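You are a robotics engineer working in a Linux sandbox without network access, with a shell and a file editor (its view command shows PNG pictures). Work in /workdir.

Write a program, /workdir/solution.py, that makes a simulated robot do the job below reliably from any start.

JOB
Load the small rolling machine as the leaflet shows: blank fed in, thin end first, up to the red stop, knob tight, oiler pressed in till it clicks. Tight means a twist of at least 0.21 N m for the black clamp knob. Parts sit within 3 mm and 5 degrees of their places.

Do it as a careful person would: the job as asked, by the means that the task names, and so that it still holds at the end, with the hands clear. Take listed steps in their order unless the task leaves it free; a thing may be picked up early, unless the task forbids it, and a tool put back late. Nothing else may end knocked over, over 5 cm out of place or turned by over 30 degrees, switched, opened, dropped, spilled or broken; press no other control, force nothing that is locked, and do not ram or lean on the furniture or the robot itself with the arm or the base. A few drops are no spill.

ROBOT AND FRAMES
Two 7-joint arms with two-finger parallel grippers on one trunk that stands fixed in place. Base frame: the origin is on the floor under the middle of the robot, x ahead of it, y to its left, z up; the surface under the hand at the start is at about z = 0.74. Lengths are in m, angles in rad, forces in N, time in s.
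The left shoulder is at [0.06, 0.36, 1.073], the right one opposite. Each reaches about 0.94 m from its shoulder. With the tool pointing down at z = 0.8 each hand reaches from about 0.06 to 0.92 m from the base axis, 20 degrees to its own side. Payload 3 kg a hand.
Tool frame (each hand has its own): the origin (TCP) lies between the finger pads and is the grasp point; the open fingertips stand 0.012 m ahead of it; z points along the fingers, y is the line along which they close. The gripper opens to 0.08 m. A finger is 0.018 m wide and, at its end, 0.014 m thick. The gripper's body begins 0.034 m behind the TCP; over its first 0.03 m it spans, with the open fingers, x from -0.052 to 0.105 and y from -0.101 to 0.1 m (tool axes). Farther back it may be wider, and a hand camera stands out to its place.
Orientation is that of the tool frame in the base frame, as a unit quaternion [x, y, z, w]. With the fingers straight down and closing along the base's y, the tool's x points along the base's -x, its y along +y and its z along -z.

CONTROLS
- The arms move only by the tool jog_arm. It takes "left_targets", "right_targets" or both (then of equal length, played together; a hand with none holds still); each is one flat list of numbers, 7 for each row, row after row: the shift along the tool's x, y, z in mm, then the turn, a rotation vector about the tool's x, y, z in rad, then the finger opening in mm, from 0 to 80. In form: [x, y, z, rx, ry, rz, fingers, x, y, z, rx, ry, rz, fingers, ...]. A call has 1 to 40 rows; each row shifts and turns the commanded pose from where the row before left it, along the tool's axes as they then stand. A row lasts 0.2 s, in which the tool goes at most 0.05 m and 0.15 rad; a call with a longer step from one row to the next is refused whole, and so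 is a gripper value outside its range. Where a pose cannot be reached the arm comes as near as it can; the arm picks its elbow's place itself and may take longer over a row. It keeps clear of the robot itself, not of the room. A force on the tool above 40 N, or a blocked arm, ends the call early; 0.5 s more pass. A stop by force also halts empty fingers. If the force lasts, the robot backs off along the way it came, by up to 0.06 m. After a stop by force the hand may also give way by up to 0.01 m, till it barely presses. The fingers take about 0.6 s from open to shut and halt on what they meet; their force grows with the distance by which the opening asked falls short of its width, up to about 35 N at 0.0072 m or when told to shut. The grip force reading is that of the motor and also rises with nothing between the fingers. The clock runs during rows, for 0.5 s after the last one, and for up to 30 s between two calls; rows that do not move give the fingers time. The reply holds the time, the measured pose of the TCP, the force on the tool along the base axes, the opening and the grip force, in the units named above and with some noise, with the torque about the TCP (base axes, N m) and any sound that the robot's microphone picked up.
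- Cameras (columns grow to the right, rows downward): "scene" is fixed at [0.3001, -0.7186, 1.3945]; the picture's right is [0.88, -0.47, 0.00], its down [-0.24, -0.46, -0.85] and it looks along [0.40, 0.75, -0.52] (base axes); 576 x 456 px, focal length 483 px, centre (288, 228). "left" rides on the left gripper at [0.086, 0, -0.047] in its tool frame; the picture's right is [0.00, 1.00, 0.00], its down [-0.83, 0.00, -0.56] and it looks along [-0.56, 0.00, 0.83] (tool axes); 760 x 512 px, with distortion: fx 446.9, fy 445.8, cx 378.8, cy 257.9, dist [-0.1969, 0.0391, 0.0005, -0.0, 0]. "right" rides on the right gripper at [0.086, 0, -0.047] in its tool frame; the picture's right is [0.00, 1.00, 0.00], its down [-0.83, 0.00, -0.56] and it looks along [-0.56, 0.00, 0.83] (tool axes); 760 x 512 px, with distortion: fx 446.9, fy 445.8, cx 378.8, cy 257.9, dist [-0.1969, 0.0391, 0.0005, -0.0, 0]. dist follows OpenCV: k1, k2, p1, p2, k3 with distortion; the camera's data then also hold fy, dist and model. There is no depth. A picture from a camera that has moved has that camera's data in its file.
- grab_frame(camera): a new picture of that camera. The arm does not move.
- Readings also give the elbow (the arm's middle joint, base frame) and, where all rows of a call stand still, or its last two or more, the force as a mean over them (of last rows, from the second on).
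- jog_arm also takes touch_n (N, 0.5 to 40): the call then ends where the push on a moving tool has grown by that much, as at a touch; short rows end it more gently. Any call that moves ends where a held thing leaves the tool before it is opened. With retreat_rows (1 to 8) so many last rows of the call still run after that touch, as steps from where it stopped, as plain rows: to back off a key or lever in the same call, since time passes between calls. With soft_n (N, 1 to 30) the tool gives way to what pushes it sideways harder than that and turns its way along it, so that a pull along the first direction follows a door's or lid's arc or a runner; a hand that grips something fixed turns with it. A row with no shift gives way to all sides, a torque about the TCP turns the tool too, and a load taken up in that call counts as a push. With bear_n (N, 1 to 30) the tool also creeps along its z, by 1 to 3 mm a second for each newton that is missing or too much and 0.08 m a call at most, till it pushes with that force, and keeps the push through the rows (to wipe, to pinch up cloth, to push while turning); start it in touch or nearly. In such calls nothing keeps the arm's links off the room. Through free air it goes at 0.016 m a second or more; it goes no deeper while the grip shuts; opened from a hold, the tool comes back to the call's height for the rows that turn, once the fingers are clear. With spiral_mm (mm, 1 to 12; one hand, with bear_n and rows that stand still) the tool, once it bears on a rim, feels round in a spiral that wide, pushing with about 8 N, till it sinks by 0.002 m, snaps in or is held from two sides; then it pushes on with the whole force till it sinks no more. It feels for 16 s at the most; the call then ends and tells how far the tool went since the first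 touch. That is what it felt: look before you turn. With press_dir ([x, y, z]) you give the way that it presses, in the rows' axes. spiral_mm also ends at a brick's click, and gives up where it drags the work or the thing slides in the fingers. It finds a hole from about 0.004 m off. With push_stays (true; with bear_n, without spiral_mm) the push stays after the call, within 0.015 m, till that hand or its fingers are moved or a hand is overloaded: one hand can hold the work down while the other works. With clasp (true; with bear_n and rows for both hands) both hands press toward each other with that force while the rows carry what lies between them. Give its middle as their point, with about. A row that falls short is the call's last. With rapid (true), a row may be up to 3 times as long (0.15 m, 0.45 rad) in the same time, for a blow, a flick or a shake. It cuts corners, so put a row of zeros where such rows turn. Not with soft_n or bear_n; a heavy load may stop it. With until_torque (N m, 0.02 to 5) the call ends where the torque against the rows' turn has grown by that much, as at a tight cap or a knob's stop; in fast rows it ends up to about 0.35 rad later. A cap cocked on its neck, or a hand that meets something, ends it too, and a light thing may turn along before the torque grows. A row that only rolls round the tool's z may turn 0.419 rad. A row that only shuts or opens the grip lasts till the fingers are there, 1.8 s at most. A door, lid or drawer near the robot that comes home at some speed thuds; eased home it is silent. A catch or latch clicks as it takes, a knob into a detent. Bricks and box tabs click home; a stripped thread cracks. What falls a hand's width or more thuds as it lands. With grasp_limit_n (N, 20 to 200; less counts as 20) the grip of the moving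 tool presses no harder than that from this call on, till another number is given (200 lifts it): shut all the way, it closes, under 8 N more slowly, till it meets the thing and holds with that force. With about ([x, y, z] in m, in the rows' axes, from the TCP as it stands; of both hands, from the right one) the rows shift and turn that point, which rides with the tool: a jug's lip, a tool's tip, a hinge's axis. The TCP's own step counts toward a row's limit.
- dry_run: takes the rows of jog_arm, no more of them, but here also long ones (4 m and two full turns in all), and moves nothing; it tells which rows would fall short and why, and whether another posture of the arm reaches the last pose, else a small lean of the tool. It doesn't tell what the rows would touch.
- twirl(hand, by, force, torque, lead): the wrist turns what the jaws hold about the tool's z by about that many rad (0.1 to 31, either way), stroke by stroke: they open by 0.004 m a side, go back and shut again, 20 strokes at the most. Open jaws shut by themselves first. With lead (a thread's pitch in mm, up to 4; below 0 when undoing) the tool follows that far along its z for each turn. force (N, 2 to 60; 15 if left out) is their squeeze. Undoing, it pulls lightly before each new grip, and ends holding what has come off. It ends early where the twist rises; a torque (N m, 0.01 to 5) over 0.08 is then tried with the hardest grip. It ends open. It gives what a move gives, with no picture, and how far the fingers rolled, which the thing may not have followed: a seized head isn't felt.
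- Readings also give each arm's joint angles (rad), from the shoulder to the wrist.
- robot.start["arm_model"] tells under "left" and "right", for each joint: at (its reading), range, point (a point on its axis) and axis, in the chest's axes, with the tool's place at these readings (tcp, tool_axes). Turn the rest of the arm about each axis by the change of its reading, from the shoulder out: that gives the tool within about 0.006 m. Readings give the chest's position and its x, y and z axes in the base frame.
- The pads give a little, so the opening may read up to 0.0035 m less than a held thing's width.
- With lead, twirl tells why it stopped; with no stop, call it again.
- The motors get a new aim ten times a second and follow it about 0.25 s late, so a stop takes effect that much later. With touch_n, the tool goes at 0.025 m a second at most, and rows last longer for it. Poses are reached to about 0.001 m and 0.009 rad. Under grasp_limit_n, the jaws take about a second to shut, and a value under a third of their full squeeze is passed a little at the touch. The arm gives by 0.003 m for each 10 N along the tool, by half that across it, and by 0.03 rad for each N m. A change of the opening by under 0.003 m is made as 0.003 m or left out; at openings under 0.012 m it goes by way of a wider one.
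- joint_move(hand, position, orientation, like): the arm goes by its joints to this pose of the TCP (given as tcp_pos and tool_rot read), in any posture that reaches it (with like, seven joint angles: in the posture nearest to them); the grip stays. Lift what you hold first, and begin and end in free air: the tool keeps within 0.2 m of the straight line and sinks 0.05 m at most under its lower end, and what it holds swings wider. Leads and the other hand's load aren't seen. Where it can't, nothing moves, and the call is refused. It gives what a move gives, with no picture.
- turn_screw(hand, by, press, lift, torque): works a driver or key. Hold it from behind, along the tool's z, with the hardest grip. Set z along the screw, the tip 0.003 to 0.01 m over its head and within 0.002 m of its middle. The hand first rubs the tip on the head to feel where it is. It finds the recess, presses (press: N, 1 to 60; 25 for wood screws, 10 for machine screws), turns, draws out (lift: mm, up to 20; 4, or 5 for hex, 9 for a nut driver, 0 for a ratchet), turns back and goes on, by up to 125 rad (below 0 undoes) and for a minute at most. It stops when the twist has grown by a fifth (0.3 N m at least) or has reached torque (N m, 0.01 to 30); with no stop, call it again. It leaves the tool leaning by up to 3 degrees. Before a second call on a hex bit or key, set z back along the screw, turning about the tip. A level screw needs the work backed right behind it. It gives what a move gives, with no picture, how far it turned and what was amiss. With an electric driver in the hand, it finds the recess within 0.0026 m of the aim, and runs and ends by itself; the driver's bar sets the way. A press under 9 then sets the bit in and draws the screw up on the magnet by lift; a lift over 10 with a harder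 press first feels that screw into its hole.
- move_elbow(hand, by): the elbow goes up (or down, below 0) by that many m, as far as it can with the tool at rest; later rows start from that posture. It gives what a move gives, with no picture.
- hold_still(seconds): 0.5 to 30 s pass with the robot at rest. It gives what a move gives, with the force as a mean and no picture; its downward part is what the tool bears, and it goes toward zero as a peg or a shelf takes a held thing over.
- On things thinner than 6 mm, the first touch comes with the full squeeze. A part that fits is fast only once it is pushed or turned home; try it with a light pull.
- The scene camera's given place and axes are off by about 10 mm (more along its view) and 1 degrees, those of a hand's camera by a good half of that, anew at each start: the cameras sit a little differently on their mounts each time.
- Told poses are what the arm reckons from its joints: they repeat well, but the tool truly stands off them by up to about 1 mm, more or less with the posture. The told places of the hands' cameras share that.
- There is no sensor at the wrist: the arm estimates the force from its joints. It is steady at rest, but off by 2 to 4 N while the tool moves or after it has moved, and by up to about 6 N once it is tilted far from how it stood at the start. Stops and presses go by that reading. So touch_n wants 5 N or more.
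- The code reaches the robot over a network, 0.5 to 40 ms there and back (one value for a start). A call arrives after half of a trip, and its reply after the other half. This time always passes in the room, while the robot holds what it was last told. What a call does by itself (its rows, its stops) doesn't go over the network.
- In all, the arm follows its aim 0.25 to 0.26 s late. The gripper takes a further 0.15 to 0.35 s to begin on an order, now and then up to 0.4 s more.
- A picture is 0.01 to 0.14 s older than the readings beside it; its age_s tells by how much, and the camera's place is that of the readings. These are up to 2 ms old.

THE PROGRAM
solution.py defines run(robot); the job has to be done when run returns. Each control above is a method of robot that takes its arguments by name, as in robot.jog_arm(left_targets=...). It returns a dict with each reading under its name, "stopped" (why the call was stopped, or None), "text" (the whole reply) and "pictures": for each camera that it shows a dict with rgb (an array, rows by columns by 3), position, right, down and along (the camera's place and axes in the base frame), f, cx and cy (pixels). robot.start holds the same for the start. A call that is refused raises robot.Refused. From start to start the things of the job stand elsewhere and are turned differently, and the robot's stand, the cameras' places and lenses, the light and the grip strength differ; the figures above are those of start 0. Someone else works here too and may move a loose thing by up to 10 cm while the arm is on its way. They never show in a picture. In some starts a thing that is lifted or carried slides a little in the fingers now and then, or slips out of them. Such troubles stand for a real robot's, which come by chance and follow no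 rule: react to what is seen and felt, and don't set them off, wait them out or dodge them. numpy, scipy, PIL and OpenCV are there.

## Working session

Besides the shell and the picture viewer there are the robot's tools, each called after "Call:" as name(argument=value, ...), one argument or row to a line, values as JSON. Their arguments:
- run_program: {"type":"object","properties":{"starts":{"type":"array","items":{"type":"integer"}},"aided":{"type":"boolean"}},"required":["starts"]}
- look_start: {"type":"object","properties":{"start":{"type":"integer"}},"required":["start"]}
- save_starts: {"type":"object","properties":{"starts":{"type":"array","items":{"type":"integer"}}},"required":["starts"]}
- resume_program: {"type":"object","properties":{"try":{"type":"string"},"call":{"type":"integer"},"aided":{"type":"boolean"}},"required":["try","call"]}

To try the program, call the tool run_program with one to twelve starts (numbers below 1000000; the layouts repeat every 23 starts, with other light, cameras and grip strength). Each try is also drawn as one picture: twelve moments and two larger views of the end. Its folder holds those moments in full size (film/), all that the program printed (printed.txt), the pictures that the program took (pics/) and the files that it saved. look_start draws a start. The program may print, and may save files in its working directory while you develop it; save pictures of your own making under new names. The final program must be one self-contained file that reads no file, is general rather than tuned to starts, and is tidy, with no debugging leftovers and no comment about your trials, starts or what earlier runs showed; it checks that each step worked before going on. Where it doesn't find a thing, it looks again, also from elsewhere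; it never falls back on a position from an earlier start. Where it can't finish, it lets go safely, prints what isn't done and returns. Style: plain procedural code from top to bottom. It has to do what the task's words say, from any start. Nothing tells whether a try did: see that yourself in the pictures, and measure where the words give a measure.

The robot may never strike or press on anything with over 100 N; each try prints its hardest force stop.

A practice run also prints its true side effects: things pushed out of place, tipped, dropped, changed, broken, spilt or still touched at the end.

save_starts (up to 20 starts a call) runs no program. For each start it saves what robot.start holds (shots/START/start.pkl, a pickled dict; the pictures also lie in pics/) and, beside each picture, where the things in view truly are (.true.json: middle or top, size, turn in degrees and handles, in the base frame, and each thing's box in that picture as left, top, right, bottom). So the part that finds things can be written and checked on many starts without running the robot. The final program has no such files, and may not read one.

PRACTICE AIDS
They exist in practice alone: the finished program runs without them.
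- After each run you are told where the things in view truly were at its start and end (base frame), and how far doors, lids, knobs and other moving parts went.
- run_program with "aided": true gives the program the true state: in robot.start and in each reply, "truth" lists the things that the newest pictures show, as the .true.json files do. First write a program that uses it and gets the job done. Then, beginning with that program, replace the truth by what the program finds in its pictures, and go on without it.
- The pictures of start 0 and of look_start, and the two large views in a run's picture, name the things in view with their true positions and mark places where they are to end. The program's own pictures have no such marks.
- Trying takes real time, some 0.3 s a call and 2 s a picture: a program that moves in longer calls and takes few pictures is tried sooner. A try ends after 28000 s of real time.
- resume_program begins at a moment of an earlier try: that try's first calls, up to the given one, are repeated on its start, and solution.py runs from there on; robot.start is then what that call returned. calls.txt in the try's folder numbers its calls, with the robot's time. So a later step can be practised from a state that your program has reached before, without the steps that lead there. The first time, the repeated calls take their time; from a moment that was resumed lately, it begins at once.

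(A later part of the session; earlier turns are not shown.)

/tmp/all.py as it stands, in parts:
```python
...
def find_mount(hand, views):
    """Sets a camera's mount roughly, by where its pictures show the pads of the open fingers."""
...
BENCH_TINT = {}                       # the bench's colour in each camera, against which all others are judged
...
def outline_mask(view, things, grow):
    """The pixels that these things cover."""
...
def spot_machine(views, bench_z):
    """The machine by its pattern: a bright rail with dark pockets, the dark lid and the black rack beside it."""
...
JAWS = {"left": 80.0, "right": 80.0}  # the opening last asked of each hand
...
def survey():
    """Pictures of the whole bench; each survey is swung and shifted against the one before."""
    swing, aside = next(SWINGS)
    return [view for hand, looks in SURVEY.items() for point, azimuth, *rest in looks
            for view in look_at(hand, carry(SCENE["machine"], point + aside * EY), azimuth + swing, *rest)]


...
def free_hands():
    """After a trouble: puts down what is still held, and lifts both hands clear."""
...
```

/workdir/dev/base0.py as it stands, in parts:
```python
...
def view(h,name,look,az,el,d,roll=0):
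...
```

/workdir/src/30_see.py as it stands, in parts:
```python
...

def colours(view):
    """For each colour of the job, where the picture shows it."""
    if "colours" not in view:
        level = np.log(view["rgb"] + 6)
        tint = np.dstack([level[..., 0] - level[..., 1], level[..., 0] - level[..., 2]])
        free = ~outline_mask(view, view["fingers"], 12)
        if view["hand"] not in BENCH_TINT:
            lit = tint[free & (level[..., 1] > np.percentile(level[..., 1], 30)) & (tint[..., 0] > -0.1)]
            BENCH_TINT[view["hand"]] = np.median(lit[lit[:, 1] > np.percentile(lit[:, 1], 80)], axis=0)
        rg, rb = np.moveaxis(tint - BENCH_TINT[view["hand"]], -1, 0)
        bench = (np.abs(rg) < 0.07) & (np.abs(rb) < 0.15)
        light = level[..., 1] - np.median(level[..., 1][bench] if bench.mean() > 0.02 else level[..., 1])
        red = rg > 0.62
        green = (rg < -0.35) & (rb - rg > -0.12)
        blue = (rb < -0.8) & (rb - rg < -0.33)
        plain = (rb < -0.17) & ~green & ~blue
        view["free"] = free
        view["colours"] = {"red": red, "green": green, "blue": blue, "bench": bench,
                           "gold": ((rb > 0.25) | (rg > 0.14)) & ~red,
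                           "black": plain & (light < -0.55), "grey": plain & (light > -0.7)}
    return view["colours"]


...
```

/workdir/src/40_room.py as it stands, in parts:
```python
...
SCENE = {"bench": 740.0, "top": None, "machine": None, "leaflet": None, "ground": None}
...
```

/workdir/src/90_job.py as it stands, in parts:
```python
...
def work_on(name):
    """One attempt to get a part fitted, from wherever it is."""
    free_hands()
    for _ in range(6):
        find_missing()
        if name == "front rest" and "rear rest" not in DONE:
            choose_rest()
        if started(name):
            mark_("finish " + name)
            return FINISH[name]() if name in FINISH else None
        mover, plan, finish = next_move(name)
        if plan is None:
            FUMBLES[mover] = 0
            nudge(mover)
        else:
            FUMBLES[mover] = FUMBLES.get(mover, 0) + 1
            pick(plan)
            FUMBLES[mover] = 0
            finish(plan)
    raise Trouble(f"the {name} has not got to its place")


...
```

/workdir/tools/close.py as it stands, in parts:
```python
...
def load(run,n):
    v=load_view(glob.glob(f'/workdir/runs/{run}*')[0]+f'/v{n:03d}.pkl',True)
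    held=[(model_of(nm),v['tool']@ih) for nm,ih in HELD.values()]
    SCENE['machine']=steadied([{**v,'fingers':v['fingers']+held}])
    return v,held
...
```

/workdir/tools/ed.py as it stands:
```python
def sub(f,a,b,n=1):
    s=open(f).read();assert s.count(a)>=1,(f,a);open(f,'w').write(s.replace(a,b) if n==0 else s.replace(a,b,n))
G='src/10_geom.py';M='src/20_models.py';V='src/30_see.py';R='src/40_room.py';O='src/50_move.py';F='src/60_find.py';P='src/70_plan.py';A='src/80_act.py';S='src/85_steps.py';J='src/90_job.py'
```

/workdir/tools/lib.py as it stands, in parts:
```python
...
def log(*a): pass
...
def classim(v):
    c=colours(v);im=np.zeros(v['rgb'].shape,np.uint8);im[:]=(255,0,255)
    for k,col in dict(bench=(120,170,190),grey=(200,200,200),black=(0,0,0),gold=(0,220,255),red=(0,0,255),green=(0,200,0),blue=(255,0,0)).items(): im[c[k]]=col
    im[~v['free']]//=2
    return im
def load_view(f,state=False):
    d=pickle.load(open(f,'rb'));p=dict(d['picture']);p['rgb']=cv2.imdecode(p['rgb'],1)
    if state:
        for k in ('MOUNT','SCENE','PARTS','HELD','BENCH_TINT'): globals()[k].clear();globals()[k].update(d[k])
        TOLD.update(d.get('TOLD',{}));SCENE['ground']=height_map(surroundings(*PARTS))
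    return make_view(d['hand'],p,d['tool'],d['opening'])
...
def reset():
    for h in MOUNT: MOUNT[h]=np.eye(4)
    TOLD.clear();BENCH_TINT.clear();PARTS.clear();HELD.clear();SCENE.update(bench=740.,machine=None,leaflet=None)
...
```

Call:
run_program(
  starts=[93,94,95,96,97,98,99,100],
)

```text
start 93: the program ran to its end; ended at 967 s after 535 calls; force stops 0; side effects: none; picture: runs/059_start93/film.png
truly, at the start (base frame, m): green vee rest middle [0.665, -0.221, 0.769], turned 178.0 degrees; green vee rest middle [0.593, -0.16, 0.769], turned 134.0 degrees; red depth stop middle [0.603, 0.07, 0.796], turned -114.0 degrees; bronze guide bush middle [0.657, -0.014, 0.756], turned -107.0 degrees; short steel blank middle [0.735, -0.22, 0.766], turned -90.0 degrees; blue pusher block middle [0.681, -0.108, 0.774], turned 93.0 degrees; clear die guard middle [0.804, -0.496, 0.803], turned 45.0 degrees; black clamp knob middle [0.777, -0.2, 0.752], turned 34.0 degrees; brass drip oiler middle [0.704, 0.035, 0.756], turned -32.0 degrees
truly, at the end (base frame, m): green vee rest middle [0.835, -0.102, 0.785], turned -90.0 degrees; green vee rest middle [0.835, -0.198, 0.785], turned -90.0 degrees; red depth stop middle [0.835, 0.088, 0.812], turned -90.0 degrees; bronze guide bush middle [0.835, -0.013, 0.81], turned -90.0 degrees; short steel blank middle [0.835, -0.072, 0.81], turned -90.0 degrees; blue pusher block middle [0.846, -0.249, 0.79], turned -90.0 degrees; clear die guard middle [0.834, 0.044, 0.819], turned 90.0 degrees; black clamp knob middle [0.858, -0.258, 0.836], turned 89.0 degrees; brass drip oiler middle [0.835, -0.007, 0.864], turned -22.0 degrees
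pusher: the pusher does not go into its place
oiler: the oiler has slipped out of the fingers
The machine is loaded.

start 94: the program ran to its end; ended at 878 s after 471 calls; force stops 0; side effects: none; picture: runs/059_start94/film.png
truly, at the start (base frame, m): green vee rest middle [0.61, 0.149, 0.769], turned -47.0 degrees; green vee rest middle [0.642, 0.072, 0.769], turned 26.0 degrees; red depth stop middle [0.621, 0.384, 0.796], turned -75.0 degrees; bronze guide bush middle [0.581, 0.234, 0.756], turned -99.0 degrees; short steel blank middle [0.685, -0.02, 0.766], turned -90.0 degrees; blue pusher block middle [0.597, -0.025, 0.774], turned 55.0 degrees; clear die guard middle [0.834, -0.305, 0.803], turned -6.0 degrees; black clamp knob middle [0.547, 0.102, 0.752], turned -96.0 degrees; brass drip oiler middle [0.556, 0.311, 0.752], turned -109.0 degrees
truly, at the end (base frame, m): green vee rest middle [0.785, 0.099, 0.785], turned -90.0 degrees; green vee rest middle [0.785, 0.003, 0.785], turned 90.0 degrees; red depth stop middle [0.785, 0.288, 0.812], turned 0.0 degrees; bronze guide bush middle [0.785, 0.187, 0.81], turned -90.0 degrees; short steel blank middle [0.785, 0.128, 0.81], turned -90.0 degrees; blue pusher block middle [0.796, -0.05, 0.79], turned -90.0 degrees; clear die guard middle [0.786, 0.244, 0.819], turned 90.0 degrees; black clamp knob middle [0.808, -0.058, 0.836], turned -142.0 degrees; brass drip oiler middle [0.785, 0.193, 0.864], turned -62.0 degrees
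oiler: the oiler is no longer where it was
The machine is loaded.

start 95: the program ran to its end; ended at 873 s after 494 calls; force stops 0; side effects: none; picture: runs/059_start95/film.png
truly, at the start (base frame, m): green vee rest middle [0.727, -0.443, 0.769], turned 23.0 degrees; green vee rest middle [0.884, -0.431, 0.769], turned 110.0 degrees; red depth stop middle [0.753, 0.047, 0.796], turned -83.0 degrees; bronze guide bush middle [0.61, -0.222, 0.756], turned -125.0 degrees; short steel blank middle [0.685, -0.42, 0.766], turned -90.0 degrees; blue pusher block middle [0.614, -0.383, 0.774], turned -176.0 degrees; clear die guard middle [0.804, -0.565, 0.803], turned -99.0 degrees; black clamp knob middle [0.663, -0.614, 0.752], turned -145.0 degrees; brass drip oiler middle [0.541, -0.233, 0.752], turned 0.0 degrees
truly, at the end (base frame, m): green vee rest middle [0.785, -0.302, 0.785], turned 90.0 degrees; green vee rest middle [0.785, -0.398, 0.785], turned 90.0 degrees; red depth stop middle [0.785, -0.112, 0.812], turned -90.0 degrees; bronze guide bush middle [0.785, -0.213, 0.81], turned -90.0 degrees; short steel blank middle [0.785, -0.272, 0.81], turned -90.0 degrees; blue pusher block middle [0.796, -0.45, 0.79], turned -91.0 degrees; clear die guard middle [0.785, -0.156, 0.819], turned -90.0 degrees; black clamp knob middle [0.808, -0.458, 0.836], turned -21.0 degrees; brass drip oiler middle [0.785, -0.207, 0.864], turned 160.0 degrees
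bush: the bush does not go into its place
The machine is loaded.

start 96: the program ran to its end; ended at 1035 s after 588 calls; force stops 0; side effects: none; picture: runs/059_start96/film.png
truly, at the start (base frame, m): green vee rest middle [0.615, 0.011, 0.769], turned 96.0 degrees; green vee rest middle [0.682, -0.006, 0.769], turned -17.0 degrees; red depth stop middle [0.623, 0.295, 0.796], turned -88.0 degrees; bronze guide bush middle [0.603, 0.123, 0.756], turned -5.0 degrees; short steel blank middle [0.735, -0.07, 0.766], turned -90.0 degrees; blue pusher block middle [0.608, -0.194, 0.774], turned 151.0 degrees; clear die guard middle [0.826, -0.313, 0.803], turned -70.0 degrees; black clamp knob middle [0.601, -0.108, 0.752], turned -7.0 degrees; brass drip oiler middle [0.673, 0.123, 0.752], turned -47.0 degrees
truly, at the end (base frame, m): green vee rest middle [0.835, -0.048, 0.785], turned 90.0 degrees; green vee rest middle [0.835, 0.048, 0.785], turned 90.0 degrees; red depth stop middle [0.835, 0.238, 0.812], turned 91.0 degrees; bronze guide bush middle [0.835, 0.137, 0.81], turned -90.0 degrees; short steel blank middle [0.835, 0.077, 0.81], turned -90.0 degrees; blue pusher block middle [0.846, -0.1, 0.79], turned -90.0 degrees; clear die guard middle [0.835, 0.194, 0.819], turned 90.0 degrees; black clamp knob middle [0.858, -0.108, 0.836], turned -84.0 degrees; brass drip oiler middle [0.835, 0.143, 0.864], turned -150.0 degrees
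pusher: the pusher is no longer where it was
pusher: the pusher does not go into its place
guard: the guard is not where it was left
The machine is loaded.

start 97: the program ran to its end; ended at 858 s after 478 calls; force stops 0; side effects: none; picture: runs/059_start97/film.png
truly, at the start (base frame, m): green vee rest middle [0.57, 0.213, 0.769], turned 169.0 degrees; green vee rest middle [0.616, 0.013, 0.769], turned 101.0 degrees; red depth stop middle [0.764, 0.469, 0.796], turned -123.0 degrees; bronze guide bush middle [0.578, 0.356, 0.756], turned 145.0 degrees; short steel blank middle [0.685, -0.02, 0.766], turned -90.0 degrees; blue pusher block middle [0.668, -0.23, 0.774], turned 98.0 degrees; clear die guard middle [0.815, -0.273, 0.803], turned 98.0 degrees; black clamp knob middle [0.87, -0.113, 0.752], turned -81.0 degrees; brass drip oiler middle [0.609, -0.151, 0.752], turned -17.0 degrees
truly, at the end (base frame, m): green vee rest middle [0.785, 0.002, 0.785], turned 90.0 degrees; green vee rest middle [0.785, 0.098, 0.785], turned 90.0 degrees; red depth stop middle [0.785, 0.288, 0.812], turned 0.0 degrees; bronze guide bush middle [0.785, 0.187, 0.81], turned -90.0 degrees; short steel blank middle [0.785, 0.127, 0.81], turned -90.0 degrees; blue pusher block middle [0.796, -0.05, 0.79], turned -90.0 degrees; clear die guard middle [0.785, 0.244, 0.819], turned 90.0 degrees; black clamp knob middle [0.808, -0.058, 0.836], turned -3.0 degrees; brass drip oiler middle [0.785, 0.193, 0.864], turned -160.0 degrees
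The machine is loaded.

start 98: the program ran to its end; ended at 739 s after 395 calls; force stops 0; side effects: none; picture: runs/059_start98/film.png
truly, at the start (base frame, m): green vee rest middle [0.573, -0.009, 0.769], turned 11.0 degrees; green vee rest middle [0.534, 0.13, 0.769], turned -75.0 degrees; red depth stop middle [0.571, 0.181, 0.796], turned -93.0 degrees; bronze guide bush middle [0.597, -0.141, 0.756], turned -30.0 degrees; short steel blank middle [0.685, -0.22, 0.766], turned -90.0 degrees; blue pusher block middle [0.611, -0.401, 0.774], turned 21.0 degrees; clear die guard middle [0.775, -0.489, 0.803], turned -51.0 degrees; black clamp knob middle [0.574, -0.246, 0.752], turned 99.0 degrees; brass drip oiler middle [0.576, -0.314, 0.752], turned 73.0 degrees
truly, at the end (base frame, m): green vee rest middle [0.785, -0.101, 0.785], turned 90.0 degrees; green vee rest middle [0.785, -0.197, 0.785], turned -90.0 degrees; red depth stop middle [0.785, 0.089, 0.812], turned -90.0 degrees; bronze guide bush middle [0.785, -0.013, 0.81], turned -90.0 degrees; short steel blank middle [0.785, -0.071, 0.81], turned -90.0 degrees; blue pusher block middle [0.796, -0.249, 0.79], turned -90.0 degrees; clear die guard middle [0.784, 0.044, 0.819], turned -90.0 degrees; black clamp knob middle [0.808, -0.258, 0.836], turned 134.0 degrees; brass drip oiler middle [0.785, -0.007, 0.864], turned 171.0 degrees
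The machine is loaded.

start 99: the program ran to its end; ended at 743 s after 353 calls; force stops 0; side effects: none; picture: runs/059_start99/film.png
truly, at the start (base frame, m): green vee rest middle [0.609, 0.335, 0.769], turned -104.0 degrees; green vee rest middle [0.698, -0.356, 0.769], turned -86.0 degrees; red depth stop middle [0.724, 0.364, 0.796], turned -77.0 degrees; bronze guide bush middle [0.614, 0.064, 0.756], turned -10.0 degrees; short steel blank middle [0.609, -0.188, 0.747], turned -101.0 degrees; blue pusher block middle [0.555, 0.161, 0.774], turned 180.0 degrees; clear die guard middle [0.802, -0.24, 0.803], turned -54.0 degrees; black clamp knob middle [0.537, -0.191, 0.752], turned 140.0 degrees; brass drip oiler middle [0.555, 0.029, 0.752], turned -8.0 degrees
truly, at the end (base frame, m): green vee rest middle [0.609, 0.335, 0.769], turned -104.0 degrees; green vee rest middle [0.698, -0.356, 0.769], turned -86.0 degrees; red depth stop middle [0.724, 0.364, 0.796], turned -77.0 degrees; bronze guide bush middle [0.614, 0.064, 0.756], turned -10.0 degrees; short steel blank middle [0.609, -0.188, 0.747], turned -101.0 degrees; blue pusher block middle [0.555, 0.161, 0.774], turned 180.0 degrees; clear die guard middle [0.802, -0.24, 0.803], turned -54.0 degrees; black clamp knob middle [0.537, -0.191, 0.752], turned 140.0 degrees; brass drip oiler middle [0.555, 0.029, 0.752], turned -8.0 degrees
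front rest: the stop is not to be seen
front rest: the stop is not to be seen
front rest: the stop is not to be seen
front rest: the stop is not to be seen
front rest: the stop is not to be seen
front rest: the stop is not to be seen
front rest: the stop is not to be seen
front rest: the stop is not to be seen
front rest: the stop is not to be seen
front rest: the stop is not to be seen
front rest: the stop is not to be seen
front rest: the stop is not to be seen
front rest: the stop is not to be seen
front rest: the stop is not to be seen
front rest: the stop is not to be seen
Not done: front rest, rear rest, stop, bush, blank, pusher, knob, oiler, guard.

start 100: the program ran to its end; ended at 928 s after 474 calls; force stops 0; side effects: none; picture: runs/059_start100/film.png
truly, at the start (base frame, m): green vee rest middle [0.598, -0.02, 0.769], turned 157.0 degrees; green vee rest middle [0.627, 0.344, 0.769], turned 72.0 degrees; red depth stop middle [0.558, 0.232, 0.796], turned -76.0 degrees; bronze guide bush middle [0.578, 0.116, 0.756], turned 105.0 degrees; short steel blank middle [0.685, -0.07, 0.766], turned -90.0 degrees; blue pusher block middle [0.605, -0.185, 0.774], turned -123.0 degrees; clear die guard middle [0.727, -0.333, 0.803], turned -169.0 degrees; black clamp knob middle [0.81, -0.26, 0.752], turned 165.0 degrees; brass drip oiler middle [0.725, -0.011, 0.752], turned -179.0 degrees
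truly, at the end (base frame, m): green vee rest middle [0.785, 0.049, 0.785], turned -90.0 degrees; green vee rest middle [0.785, -0.047, 0.785], turned 90.0 degrees; red depth stop middle [0.785, 0.238, 0.812], turned 90.0 degrees; bronze guide bush middle [0.785, 0.137, 0.81], turned -90.0 degrees; short steel blank middle [0.785, 0.077, 0.81], turned -90.0 degrees; blue pusher block middle [0.796, -0.099, 0.79], turned -90.0 degrees; clear die guard middle [0.786, 0.195, 0.819], turned -90.0 degrees; black clamp knob middle [0.808, -0.108, 0.836], turned 104.0 degrees; brass drip oiler middle [0.785, 0.143, 0.864], turned -129.0 degrees
The machine is loaded.
```

```bash
cd /workdir; tools/lg 059_start99 "" 170 | head -50; cat > /tmp/d1.py <<'EOF'
exec(open('/workdir/tools/close.py').read())
d=glob.glob('/workdir/runs/059_start99*')[0]
load_view(f'{d}/v013.pkl',True)
vs=[load_view(f'{d}/v{n:03d}.pkl') for n in range(2,12)]
ims=[v['rgb'].clip(0,255).astype(np.uint8)[:,:,::-1] for v in vs]
cl=[classim(v) for v in vs]
rows=[np.hstack(ims[:5]),np.hstack(cl[:5]),np.hstack(ims[5:]),np.hstack(cl[5:])]
cv2.imwrite('/tmp/o.png',cv2.resize(np.vstack(rows),None,fx=0.5,fy=0.5,interpolation=cv2.INTER_AREA))
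print(BENCH_TINT)
EOF
python /tmp/d1.py
```

```text
 40.1 #22 [785.5 99.84 740.31 -0.02 0. 0.08] [array([-0.78, 0.62, 8.57, 0.38, 0.02, 0.33]), array([-3.75, -3.77, 1.65, 0.02, 0.18, 0.02])] (np.float64(0.8713020345159935)
 40.1 #22 find pusher 0.81 305 [547.35 160.61 740.06 0. -0. -90.03]
 40.1 #22 find front rest 0.78 222 [699.22 -356.45 740.69 0.01 -0.02 -175.54]
 40.1 #22 find guard 0.62 1088 [802.82 -240.14 740.39 0.02 0.01 35.63]
 40.1 #22 find blank 0.70 617 [609.64 -189.55 748.56 11.74 121.48 121.48]
 40.1 #22 find bush 0.63 260 [621.25 62.4 757.05 70.12 -83.97 -71.7]
 40.1 #22 find oiler 0.41 229 [578.36 25.43 752.09 65.39 -75.04 -75.02]
 40.1 #22 find knob 0.75 173 [537.88 -191.45 740.22 0.01 -0. 51.09]
 40.1 #22 ===== front rest call 22
 111.6 #44 review pusher 0.73 [0.3 0.2]
 111.6 #44 review front rest 0.71 [0.3 0.]
 111.6 #44 review guard 0.59 [0.2 0.1]
 111.6 #44 review blank 0.69 [1.4 0.]
 111.6 #44 review bush 0.59 [0.2 0.3]
 111.6 #44 review oiler 0.50 [0.4 0.4]
 111.6 #44 review knob 0.70 [0.3 0.5]
 111.6 #44 TROUBLE the stop is not to be seen
 111.6 #44 ===== front rest call 44
 156.2 #66 review pusher 0.78 [0.5 0.2]
 156.2 #66 review front rest 0.71 [1. 0.1]
 156.2 #66 review guard 0.58 [0.7 0.]
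 156.2 #66 review blank 0.74 [0.4 0.]
 156.2 #66 review bush 0.44 [0.5 0.2]
 156.2 #66 review oiler 0.33 [0.4 0.3]
 156.2 #66 review knob 0.69 [0.4 0.7]
 156.2 #66 TROUBLE the stop is not to be seen
 156.2 #66 ===== front rest call 66
 201.0 #88 review pusher 0.68 [0.7 0.]
 201.0 #88 review front rest 0.75 [0.6 0.4]
 201.0 #88 review guard 0.64 [0.3 0.]
 201.0 #88 review blank 0.63 [1.4 0.1]
 201.0 #88 review bush 0.52 [0.3 0.5]
 201.0 #88 review oiler 0.37 [0.3 0.7]
 201.0 #88 TROUBLE the stop is not to be seen
 201.0 #88 ===== front rest call 88
 246.6 #110 review pusher 0.81 [0.6 0.3]
 246.6 #110 review guard 0.56 [0.4 0.]
 246.6 #110 review blank 0.65 [0.7 0.2]
 246.6 #110 review bush 0.51 [0.7 0.6]
 246.6 #110 review oiler 0.42 [0.6 0.8]
 246.6 #110 review knob 0.71 [0.1 1.2]
 246.6 #110 TROUBLE the stop is not to be seen
 246.6 #110 ===== front rest call 110
 291.6 #132 review front rest 0.69 [0.4 0.1]
 291.6 #132 review guard 0.59 [0.3 0.]
 291.6 #132 review blank 0.65 [0.7 0.]
 291.6 #132 review bush 0.58 [0.4 0.2]
 291.6 #132 review oiler 0.37 [0.3 0.8]
 291.6 #132 TROUBLE the stop is not to be seen
 291.6 #132 ===== front rest call 132
{'left': array([-0.02,  1.26], dtype=float32), 'right': array([0.07, 0.29], dtype=float32)}
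```

View /tmp/o.png

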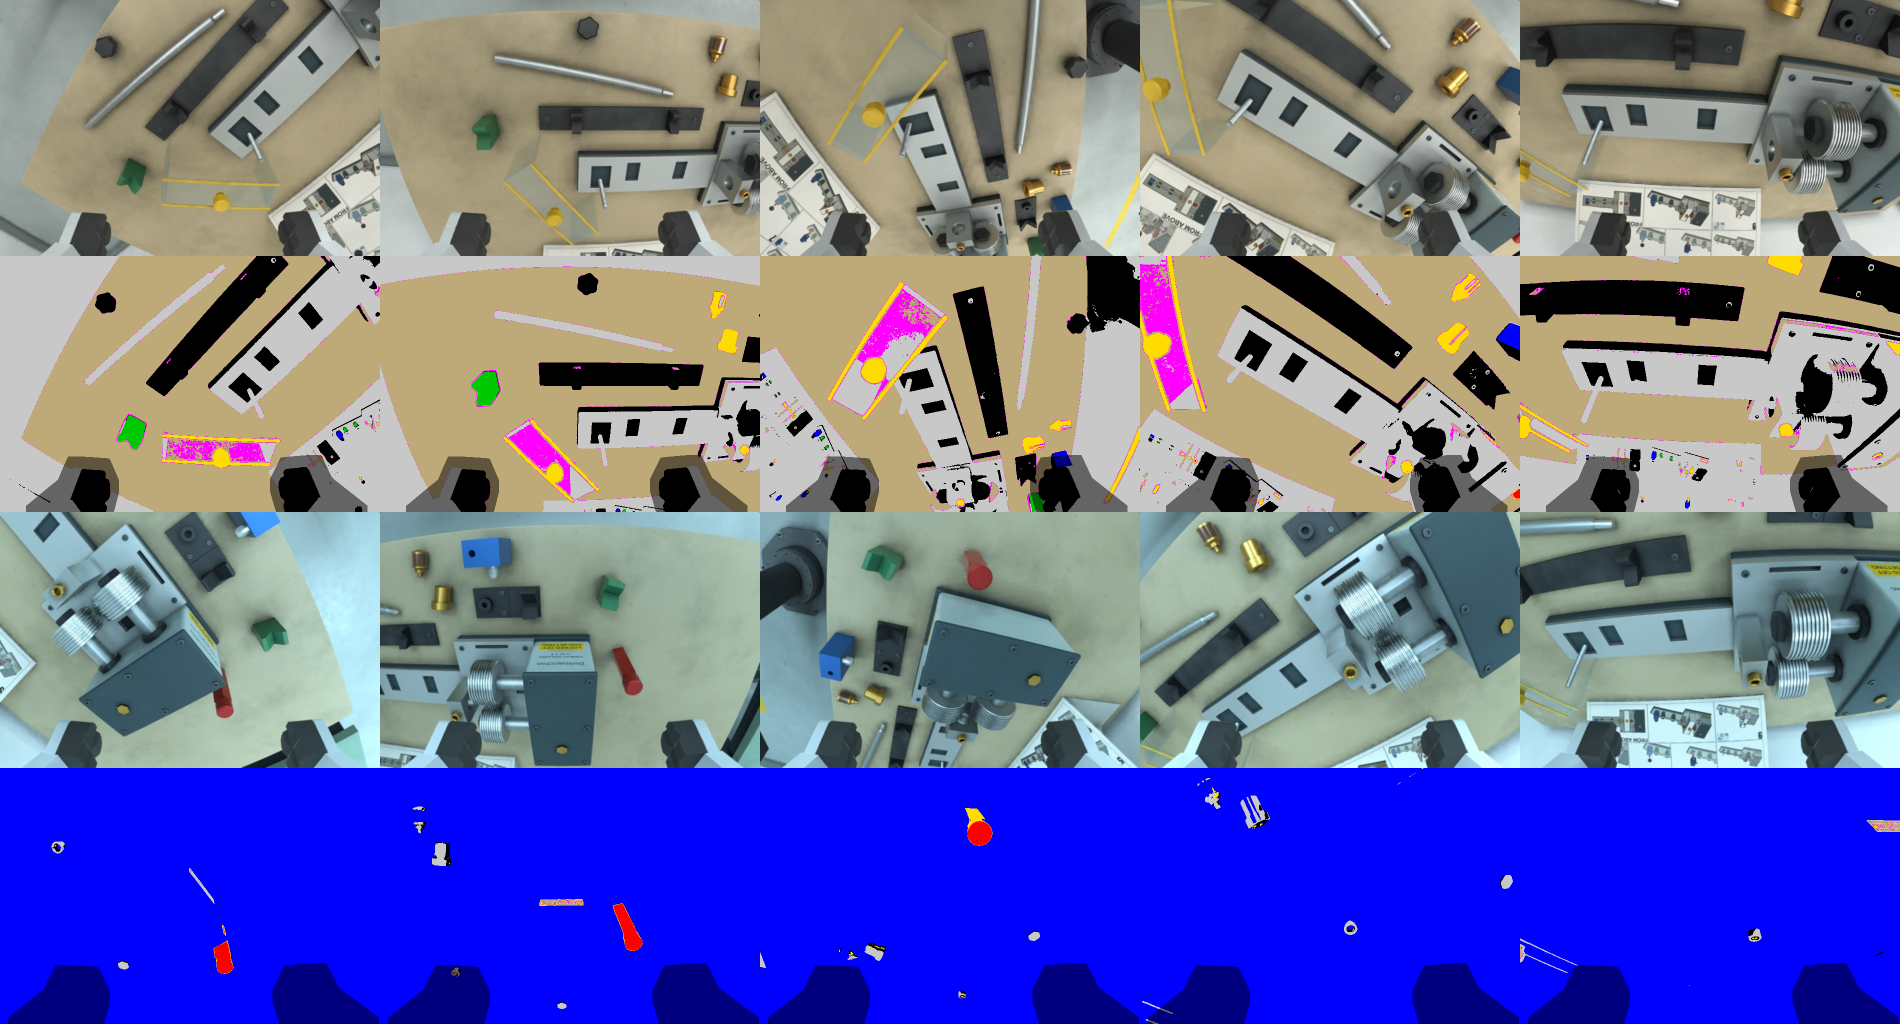

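```bash
cd /workdir && cat > /tmp/d1.py <<'EOF'
exec(open('/workdir/tools/close.py').read())
seen=set();rows=[]
for d in sorted(glob.glob('/workdir/runs/0*'))[::-1]:
    s=d.split('start')[1]
    if s in seen or not os.path.exists(d+'/v011.pkl'): continue
    try: reset();v0=load_view(d+'/v000.pkl')
    except Exception as e: continue
    if pickle.load(open(d+'/v000.pkl','rb')).get('t',1)>0: continue
    seen.add(s)
    bt=pickle.load(open(d+'/v011.pkl','rb')).get('BENCH_TINT',{})
    for n in (0,1):
        v=load_view(d+f'/v00{n}.pkl');h=v['hand']
        level=np.log(v['rgb']+6);tint=np.dstack([level[...,0]-level[...,1],level[...,0]-level[...,2]])
        fing=cv2.erode(outline_mask(v,v['fingers'],0).astype(np.uint8),np.ones((25,25)))>0
        lv=level[...,1][fing];bright=fing&(level[...,1]>np.percentile(lv,60))
        neutral=np.median(tint[bright],0)
        free=~outline_mask(v,v['fingers'],12)
        t=tint[free]-neutral
        H,xe,ye=np.histogram2d(t[:,0],t[:,1],[np.arange(-0.2,0.4,0.01),np.arange(0.14,0.8,0.01)])
        H=ndimage.gaussian_filter(H,2);i,j=np.unravel_index(H.argmax(),H.shape)
        mode=np.array([xe[i],ye[j]])+0.005
        share=(np.abs(t-mode)<(0.07,0.15)).all(1).mean()
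        print(d[-12:],h,'neutral',neutral,'mode rel',mode,'share %.2f'%share,'old-new',bt.get(h,np.zeros(2))-neutral-mode)
EOF
python /tmp/d1.py
```

```text
/059_start99 left neutral [-0.23 -0.32] mode rel [0.12 0.32] share 0.52 old-new [0.1  1.27]
/059_start99 right neutral [-0.05 -0.04] mode rel [0.12 0.33] share 0.58 old-new [0.   0.01]
/059_start98 left neutral [-0.08 -0.04] mode rel [0.11 0.3 ] share 0.37 old-new [0.01 0.01]
/059_start98 right neutral [-0.02 -0.  ] mode rel [0.13 0.37] share 0.51 old-new [0.01 0.01]
/059_start97 left neutral [-0.02  0.04] mode rel [0.08 0.25] share 0.60 old-new [0.01 0.02]
/059_start97 right neutral [-0.02  0.  ] mode rel [0.12 0.35] share 0.53 old-new [0.01 0.01]
/059_start96 left neutral [-0.06 -0.05] mode rel [0.13 0.35] share 0.60 old-new [0.01 0.02]
/059_start96 right neutral [-0.07 -0.09] mode rel [0.14 0.37] share 0.47 old-new [0.01 0.01]
/059_start95 left neutral [-0.05 -0.04] mode rel [0.12 0.34] share 0.48 old-new [0.   0.01]
/059_start95 right neutral [-0.04 -0.03] mode rel [0.13 0.36] share 0.44 old-new [0.   0.01]
/059_start94 left neutral [-0.07 -0.03] mode rel [0.12 0.33] share 0.47 old-new [-0.    0.01]
/059_start94 right neutral [-0.07 -0.05] mode rel [0.13 0.35] share 0.61 old-new [0.01 0.02]
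/059_start93 left neutral [-0.01  0.1 ] mode rel [0.13 0.36] share 0.59 old-new [0.   0.01]
/059_start93 right neutral [-0.05  0.  ] mode rel [0.13 0.36] share 0.39 old-new [0.   0.01]
059_start100 left neutral [-0.03  0.05] mode rel [0.12 0.33] share 0.57 old-new [0.   0.01]
059_start100 right neutral [-0.03  0.04] mode rel [0.12 0.35] share 0.57 old-new [0.   0.01]
/058_start92 left neutral [-0.04 -0.01] mode rel [0.13 0.36] share 0.63 old-new [0.   0.02]
/058_start92 right neutral [-0.03  0.  ] mode rel [0.13 0.36] share 0.61 old-new [0.   0.01]
/058_start91 left neutral [-0.07 -0.07] mode rel [0.13 0.35] share 0.51 old-new [0.   0.01]
/058_start91 right neutral [-0.05 -0.02] mode rel [0.13 0.36] share 0.50 old-new [0.   0.01]
/058_start90 left neutral [0.08 0.29] mode rel [0.18 0.71] share 0.00 old-new [-0.17 -0.67]
/058_start90 right neutral [-0.03 -0.03] mode rel [0.12 0.35] share 0.53 old-new [0.   0.01]
/058_start89 left neutral [-0.04 -0.02] mode rel [0.12 0.33] share 0.43 old-new [0.   0.02]
/058_start89 right neutral [-0.    0.05] mode rel [0.12 0.34] share 0.47 old-new [0.   0.02]
/058_start88 left neutral [-0.04 -0.03] mode rel [0.12 0.35] share 0.54 old-new [0.01 0.02]
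/058_start88 right neutral [-0.02 -0.01] mode rel [0.13 0.36] share 0.63 old-new [0.01 0.01]
/058_start87 left neutral [0.01 0.12] mode rel [0.08 0.26] share 0.66 old-new [0.01 0.02]
/058_start87 right neutral [0.08 0.36] mode rel [0.05 0.15] share 0.35 old-new [-0.03 -0.09]
/058_start86 left neutral [0.03 0.17] mode rel [0.07 0.23] share 0.50 old-new [0.01 0.02]
/058_start86 right neutral [-0.02  0.07] mode rel [0.13 0.35] share 0.44 old-new [0.   0.01]
/058_start85 left neutral [-0.04 -0.05] mode rel [0.13 0.37] share 0.44 old-new [0.01 0.01]
/058_start85 right neutral [-0.02 -0.02] mode rel [0.1 0.3] share 0.54 old-new [0.01 0.02]
/056_start84 left neutral [-0.08 -0.12] mode rel [0.13 0.35] share 0.49 old-new [-0.    0.01]
/056_start84 right neutral [-0.07 -0.08] mode rel [0.12 0.34] share 0.55 old-new [0.01 0.02]
/056_start83 left neutral [-0.04 -0.04] mode rel [0.13 0.35] share 0.55 old-new [0.   0.02]
/056_start83 right neutral [-0.07 -0.1 ] mode rel [0.13 0.36] share 0.63 old-new [0.   0.01]
/056_start82 left neutral [-0.09 -0.13] mode rel [0.12 0.33] share 0.39 old-new [0.01 0.02]
/056_start82 right neutral [-0.1  -0.13] mode rel [0.12 0.34] share 0.52 old-new [0.01 0.01]
/056_start81 left neutral [-0.04  0.  ] mode rel [0.13 0.36] share 0.64 old-new [0.01 0.01]
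/056_start81 right neutral [-0.06 -0.  ] mode rel [0.14 0.37] share 0.60 old-new [0.   0.01]
/056_start80 left neutral [-0.04 -0.04] mode rel [0.12 0.33] share 0.57 old-new [0.01 0.02]
/056_start80 right neutral [-0.06 -0.06] mode rel [0.14 0.36] share 0.54 old-new [0.   0.02]
/056_start79 left neutral [0.03 0.03] mode rel [0.13 0.35] share 0.59 old-new [0.   0.02]
/056_start79 right neutral [-0.  0.] mode rel [0.12 0.33] share 0.59 old-new [0.   0.01]
/056_start78 left neutral [-0.08 -0.06] mode rel [0.12 0.35] share 0.44 old-new [0.01 0.01]
/056_start78 right neutral [-0.1  -0.08] mode rel [0.13 0.35] share 0.39 old-new [0.   0.01]
/056_start77 left neutral [-0.06 -0.09] mode rel [0.12 0.34] share 0.59 old-new [0.   0.01]
/056_start77 right neutral [-0.05 -0.07] mode rel [0.12 0.33] share 0.52 old-new [0.   0.01]
/049_start76 left neutral [-0.04 -0.01] mode rel [0.13 0.37] share 0.53 old-new [0.   0.01]
/049_start76 right neutral [-0.04  0.  ] mode rel [0.13 0.36] share 0.62 old-new [0.   0.02]
/049_start75 left neutral [-0.06 -0.07] mode rel [0.12 0.35] share 0.36 old-new [0.01 0.01]
/049_start75 right neutral [-0.05 -0.05] mode rel [0.12 0.35] share 0.42 old-new [0.01 0.01]
/049_start74 left neutral [-0.04  0.  ] mode rel [0.1 0.3] share 0.46 old-new [0.01 0.01]
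/049_start74 right neutral [0.02 0.1 ] mode rel [0.13 0.35] share 0.61 old-new [0.   0.01]
/049_start73 left neutral [-0.04 -0.05] mode rel [0.13 0.36] share 0.40 old-new [0.01 0.01]
/049_start73 right neutral [0.01 0.01] mode rel [0.13 0.36] share 0.62 old-new [0.01 0.01]
/049_start72 left neutral [-0.04  0.03] mode rel [0.14 0.37] share 0.54 old-new [0.   0.02]
/049_start72 right neutral [-0.03  0.04] mode rel [0.13 0.36] share 0.42 old-new [0.   0.01]
/049_start71 left neutral [-0.07 -0.1 ] mode rel [0.12 0.32] share 0.53 old-new [0.   0.01]
/049_start71 right neutral [-0.05 -0.06] mode rel [0.12 0.33] share 0.50 old-new [0.   0.02]
/049_start70 left neutral [-0.1 -0.1] mode rel [0.13 0.34] share 0.39 old-new [0.   0.01]
/049_start70 right neutral [-0.06 -0.03] mode rel [0.12 0.34] share 0.37 old-new [0.   0.01]
/049_start69 left neutral [-0.07 -0.07] mode rel [0.12 0.33] share 0.44 old-new [0.   0.01]
/049_start69 right neutral [-0.1  -0.13] mode rel [0.12 0.34] share 0.51 old-new [0.01 0.01]
/042_start61 left neutral [-0.04 -0.01] mode rel [0.13 0.36] share 0.57 old-new [0.01 0.02]
/042_start61 right neutral [-0.05 -0.04] mode rel [0.13 0.37] share 0.40 old-new [0.01 0.01]
/042_start60 left neutral [-0.1  -0.15] mode rel [0.13 0.35] share 0.54 old-new [0.   0.02]
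/042_start60 right neutral [-0.1  -0.16] mode rel [0.13 0.35] share 0.52 old-new [0.   0.02]
/042_start53 left neutral [-0.01  0.03] mode rel [0.12 0.35] share 0.55 old-new [0.01 0.01]
/042_start53 right neutral [-0.07 -0.07] mode rel [0.12 0.35] share 0.59 old-new [0.01 0.02]
/042_start47 left neutral [-0.02  0.01] mode rel [0.12 0.34] share 0.44 old-new [0.   0.01]
/042_start47 right neutral [0.  0.1] mode rel [0.09 0.26] share 0.38 old-new [0.01 0.01]
/030_start41 left neutral [-0.04 -0.03] mode rel [0.13 0.36] share 0.51 old-new [0.   0.01]
/030_start41 right neutral [-0.03 -0.  ] mode rel [0.13 0.36] share 0.37 old-new [0.   0.01]
/030_start33 left neutral [-0.05 -0.01] mode rel [0.13 0.36] share 0.58 old-new [0.   0.01]
/030_start33 right neutral [-0.05 -0.01] mode rel [0.13 0.35] share 0.56 old-new [0.   0.02]
/030_start25 left neutral [0.   0.08] mode rel [0.1  0.28] share 0.54 old-new [0.01 0.01]
/030_start25 right neutral [-0.1  -0.07] mode rel [0.14 0.37] share 0.55 old-new [0.01 0.01]
/030_start24 left neutral [-0.01  0.03] mode rel [0.13 0.36] share 0.60 old-new [0.   0.01]
/030_start24 right neutral [-0.04 -0.05] mode rel [0.13 0.37] share 0.31 old-new [0. 0.]
s/027_start4 left neutral [-0.05 -0.03] mode rel [0.12 0.35] share 0.54 old-new [0.01 0.01]
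s/027_start4 right neutral [-0.08 -0.07] mode rel [0.13 0.36] share 0.38 old-new [-0.    0.01]
/027_start17 left neutral [-0.04 -0.05] mode rel [0.12 0.33] share 0.57 old-new [0.   0.02]
/027_start17 right neutral [-0.03 -0.03] mode rel [0.12 0.34] share 0.38 old-new [-0.    0.01]
/027_start14 left neutral [-0.03  0.  ] mode rel [0.12 0.34] share 0.62 old-new [0.01 0.02]
/027_start14 right neutral [-0.01  0.02] mode rel [0.13 0.36] share 0.47 old-new [0.   0.01]
/027_start12 left neutral [-0.03  0.02] mode rel [0.12 0.33] share 0.43 old-new [0.   0.01]
/027_start12 right neutral [-0.03  0.02] mode rel [0.12 0.35] share 0.61 old-new [0.01 0.01]
s/015_start6 left neutral [-0.04 -0.02] mode rel [0.1 0.3] share 0.31 old-new [0. 0.]
s/015_start6 right neutral [-0.03 -0.02] mode rel [0.12 0.35] share 0.34 old-new [0.   0.01]
s/008_start8 left neutral [-0.06 -0.07] mode rel [0.13 0.35] share 0.47 old-new [0.   0.02]
s/008_start8 right neutral [-0.07 -0.09] mode rel [0.14 0.36] share 0.50 old-new [0.   0.01]
s/008_start7 left neutral [0.01 0.1 ] mode rel [0.12 0.36] share 0.50 old-new [0.01 0.02]
s/008_start7 right neutral [-0.04  0.02] mode rel [0.13 0.36] share 0.54 old-new [0.01 0.01]
s/008_start5 left neutral [-0.05 -0.04] mode rel [0.12 0.33] share 0.44 old-new [0.   0.01]
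s/008_start5 right neutral [-0.07 -0.13] mode rel [0.12 0.34] share 0.58 old-new [0.01 0.02]
/008_start22 left neutral [-0.02  0.01] mode rel [0.11 0.3 ] share 0.57 old-new [0.   0.01]
/008_start22 right neutral [-0.06 -0.07] mode rel [0.12 0.34] share 0.43 old-new [0.01 0.01]
/008_start21 left neutral [-0.07 -0.11] mode rel [0.12 0.32] share 0.48 old-new [0.01 0.01]
/008_start21 right neutral [-0.1  -0.16] mode rel [0.13 0.33] share 0.40 old-new [-0.    0.01]
/008_start15 left neutral [-0.03 -0.02] mode rel [0.13 0.36] share 0.61 old-new [0.01 0.01]
/008_start15 right neutral [-0.02 -0.  ] mode rel [0.13 0.34] share 0.54 old-new [0.   0.01]
/008_start13 left neutral [-0.07 -0.09] mode rel [0.14 0.35] share 0.46 old-new [0.   0.02]
/008_start13 right neutral [-0.19 -0.28] mode rel [0.13 0.34] share 0.40 old-new [0.   0.01]
s/007_start3 left neutral [-0.05 -0.03] mode rel [0.13 0.36] share 0.32 old-new [0.   0.01]
s/007_start3 right neutral [-0.08 -0.07] mode rel [0.13 0.37] share 0.32 old-new [0.   0.01]
s/007_start1 left neutral [-0.04 -0.03] mode rel [0.13 0.36] share 0.26 old-new [0. 0.]
s/007_start1 right neutral [-0.05 -0.03] mode rel [0.12 0.33] share 0.38 old-new [0.01 0.01]
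s/007_start0 left neutral [-0.05 -0.04] mode rel [0.13 0.35] share 0.62 old-new [0.   0.01]
s/007_start0 right neutral [-0.09 -0.13] mode rel [0.13 0.36] share 0.53 old-new [0.   0.01]
```

```bash
cd /workdir && python - <<'EOF'
exec(open('tools/ed.py').read())
sub(V,'''def colours(view):
    """For each colour of the job, where the picture shows it."""
    if "colours" not in view:
        level = np.log(view["rgb"] + 6)
        tint = np.dstack([level[..., 0] - level[..., 1], level[..., 0] - level[..., 2]])
        free = ~outline_mask(view, view["fingers"], 12)
        if view["hand"] not in BENCH_TINT:
            lit = tint[free & (level[..., 1] > np.percentile(level[..., 1], 30)) & (tint[..., 0] > -0.1)]
            BENCH_TINT[view["hand"]] = np.median(lit[lit[:, 1] > np.percentile(lit[:, 1], 80)], axis=0)
        rg, rb = np.moveaxis(tint - BENCH_TINT[view["hand"]], -1, 0)
''','''def find_tint(hand, views):
    """Notes the bench's colour as this camera shows it: the warmest that fills a good share of its pictures."""
    level = np.log(np.vstack([view["rgb"][::3, ::3].reshape(-1, 3) for view in views if view["hand"] == hand]) + 6)
    lit = level[level[:, 1] > np.percentile(level[:, 1], 30)]
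    tint = lit[:, :1] - lit[:, 1:]
    BENCH_TINT[hand] = np.median(tint[tint[:, 1] > np.percentile(tint[:, 1], 75)], axis=0)


def colours(view):
    """For each colour of the job, where the picture shows it."""
    if "colours" not in view:
        level = np.log(view["rgb"] + 6)
        rg, rb = np.moveaxis(level[..., :1] - level[..., 1:] - BENCH_TINT[view["hand"]], -1, 0)
''')
sub(V,'''        view["free"] = free
''','''        view["free"] = ~outline_mask(view, view["fingers"], 12)
''')
sub(J,'''    free_hands()
    SCENE["machine"] = spot_machine(views, SCENE["bench"])[1]
    views[:] = survey()
    for hand in JAWS:
        find_mount(hand, views)
''','''    free_hands()
    for hand in JAWS:
        find_tint(hand, views)
    SCENE["machine"] = spot_machine(views, SCENE["bench"])[1]
    views[:] = survey()
    for hand in JAWS:
        find_tint(hand, views)
        find_mount(hand, views)
''')
EOF
cat tools/test_bearings.py; cat > /tmp/d1.py <<'EOF'
exec(open('/workdir/tools/close.py').read())
out=[]
for d in sorted(glob.glob('/workdir/runs/05[689]*')):
    reset();vs=[load_view(d+f'/v{n:03d}.pkl') for n in range(12)]
    bt=pickle.load(open(d+'/v011.pkl','rb')).get('BENCH_TINT',{})
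    r=[]
    for h in JAWS:
        find_tint(h,vs[:2]);a=BENCH_TINT[h]-bt[h];find_tint(h,vs[2:]);r+=[*a,*(BENCH_TINT[h]-bt[h])]
    print(d[-12:],np.round(r,2))
EOF
python /tmp/d1.py
```

```text
exec(open('/workdir/tools/lib.py').read())
for d in sys.argv[1:]:
    s=int(d.split('start')[1]);t=time.time()
    try: views,_=bearings(d)
    except Trouble as e: print(d,'TROUBLE',e);continue
    T=true_parts(s);o=''
    for n in PLACES:
        if n not in PARTS: o+=' MISSING '+n;continue
        e,a=min((perr(kind(n),PARTS[n],B) for m,B in T.items() if kind(m)==kind(n)),key=lambda e:np.linalg.norm(e[0]))
        if np.linalg.norm(e)>2.5 or a>4: o+=' %s(%.1f|%.0f)'%(n,np.linalg.norm(e),a)
    sup=[edge_support(MACHINE,SCENE['machine'],[v for v in views if v['hand']==h],[])[0] for h in JAWS]
    print(d[5:],(SCENE['machine'][:3,3]-(*MXY[s%23],740)).round(1),np.round(sup,2),*[m[:3,3].round() for m in MOUNT.values()],o,'%.0fs'%(time.time()-t),flush=True)
/056_start77 [-0. -0. -0. -0. -0. -0. -0. -0.]
/056_start78 [-0.   -0.   -0.   -0.   -0.   -0.01 -0.   -0.  ]
/056_start79 [-0.   -0.   -0.   -0.01 -0.   -0.    0.   -0.  ]
/056_start80 [-0. -0.  0. -0. -0. -0. -0. -0.]
/056_start81 [-0. -0.  0. -0. -0. -0. -0. -0.]
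/056_start82 [-0.   -0.01 -0.   -0.01 -0.   -0.   -0.   -0.01]
/056_start83 [-0. -0.  0. -0. -0. -0.  0.  0.]
/056_start84 [-0.   -0.    0.    0.   -0.   -0.   -0.   -0.01]
/058_start85 [-0. -0.  0.  0. -0. -0. -0. -0.]
/058_start86 [-0. -0. -0.  0. -0. -0. -0. -0.]
/058_start87 [-0. -0.  0.  0. -0. -0.  0. -0.]
/058_start88 [-0.   -0.    0.    0.   -0.   -0.   -0.   -0.01]
/058_start89 [-0.   -0.01  0.    0.01 -0.   -0.    0.   -0.  ]
/058_start90 [-0. -0.  0.  0. -0. -0.  0. -0.]
/058_start91 [-0. -0. -0. -0. -0. -0.  0. -0.]
/058_start92 [-0. -0.  0. -0. -0. -0. -0. -0.]
059_start100 [-0.   -0.    0.    0.   -0.   -0.   -0.   -0.01]
/059_start93 [-0. -0. -0. -0. -0. -0. -0. -0.]
/059_start94 [-0. -0. -0. -0. -0. -0. -0. -0.]
/059_start95 [-0. -0.  0. -0. -0. -0. -0. -0.]
/059_start96 [-0. -0. -0. -0. -0. -0. -0. -0.]
/059_start97 [-0. -0.  0. -0. -0. -0. -0. -0.]
/059_start98 [-0.   -0.01 -0.   -0.01 -0.   -0.   -0.   -0.  ]
/059_start99 [-0.1  -1.26 -0.1  -1.26 -0.   -0.    0.   -0.  ]
```

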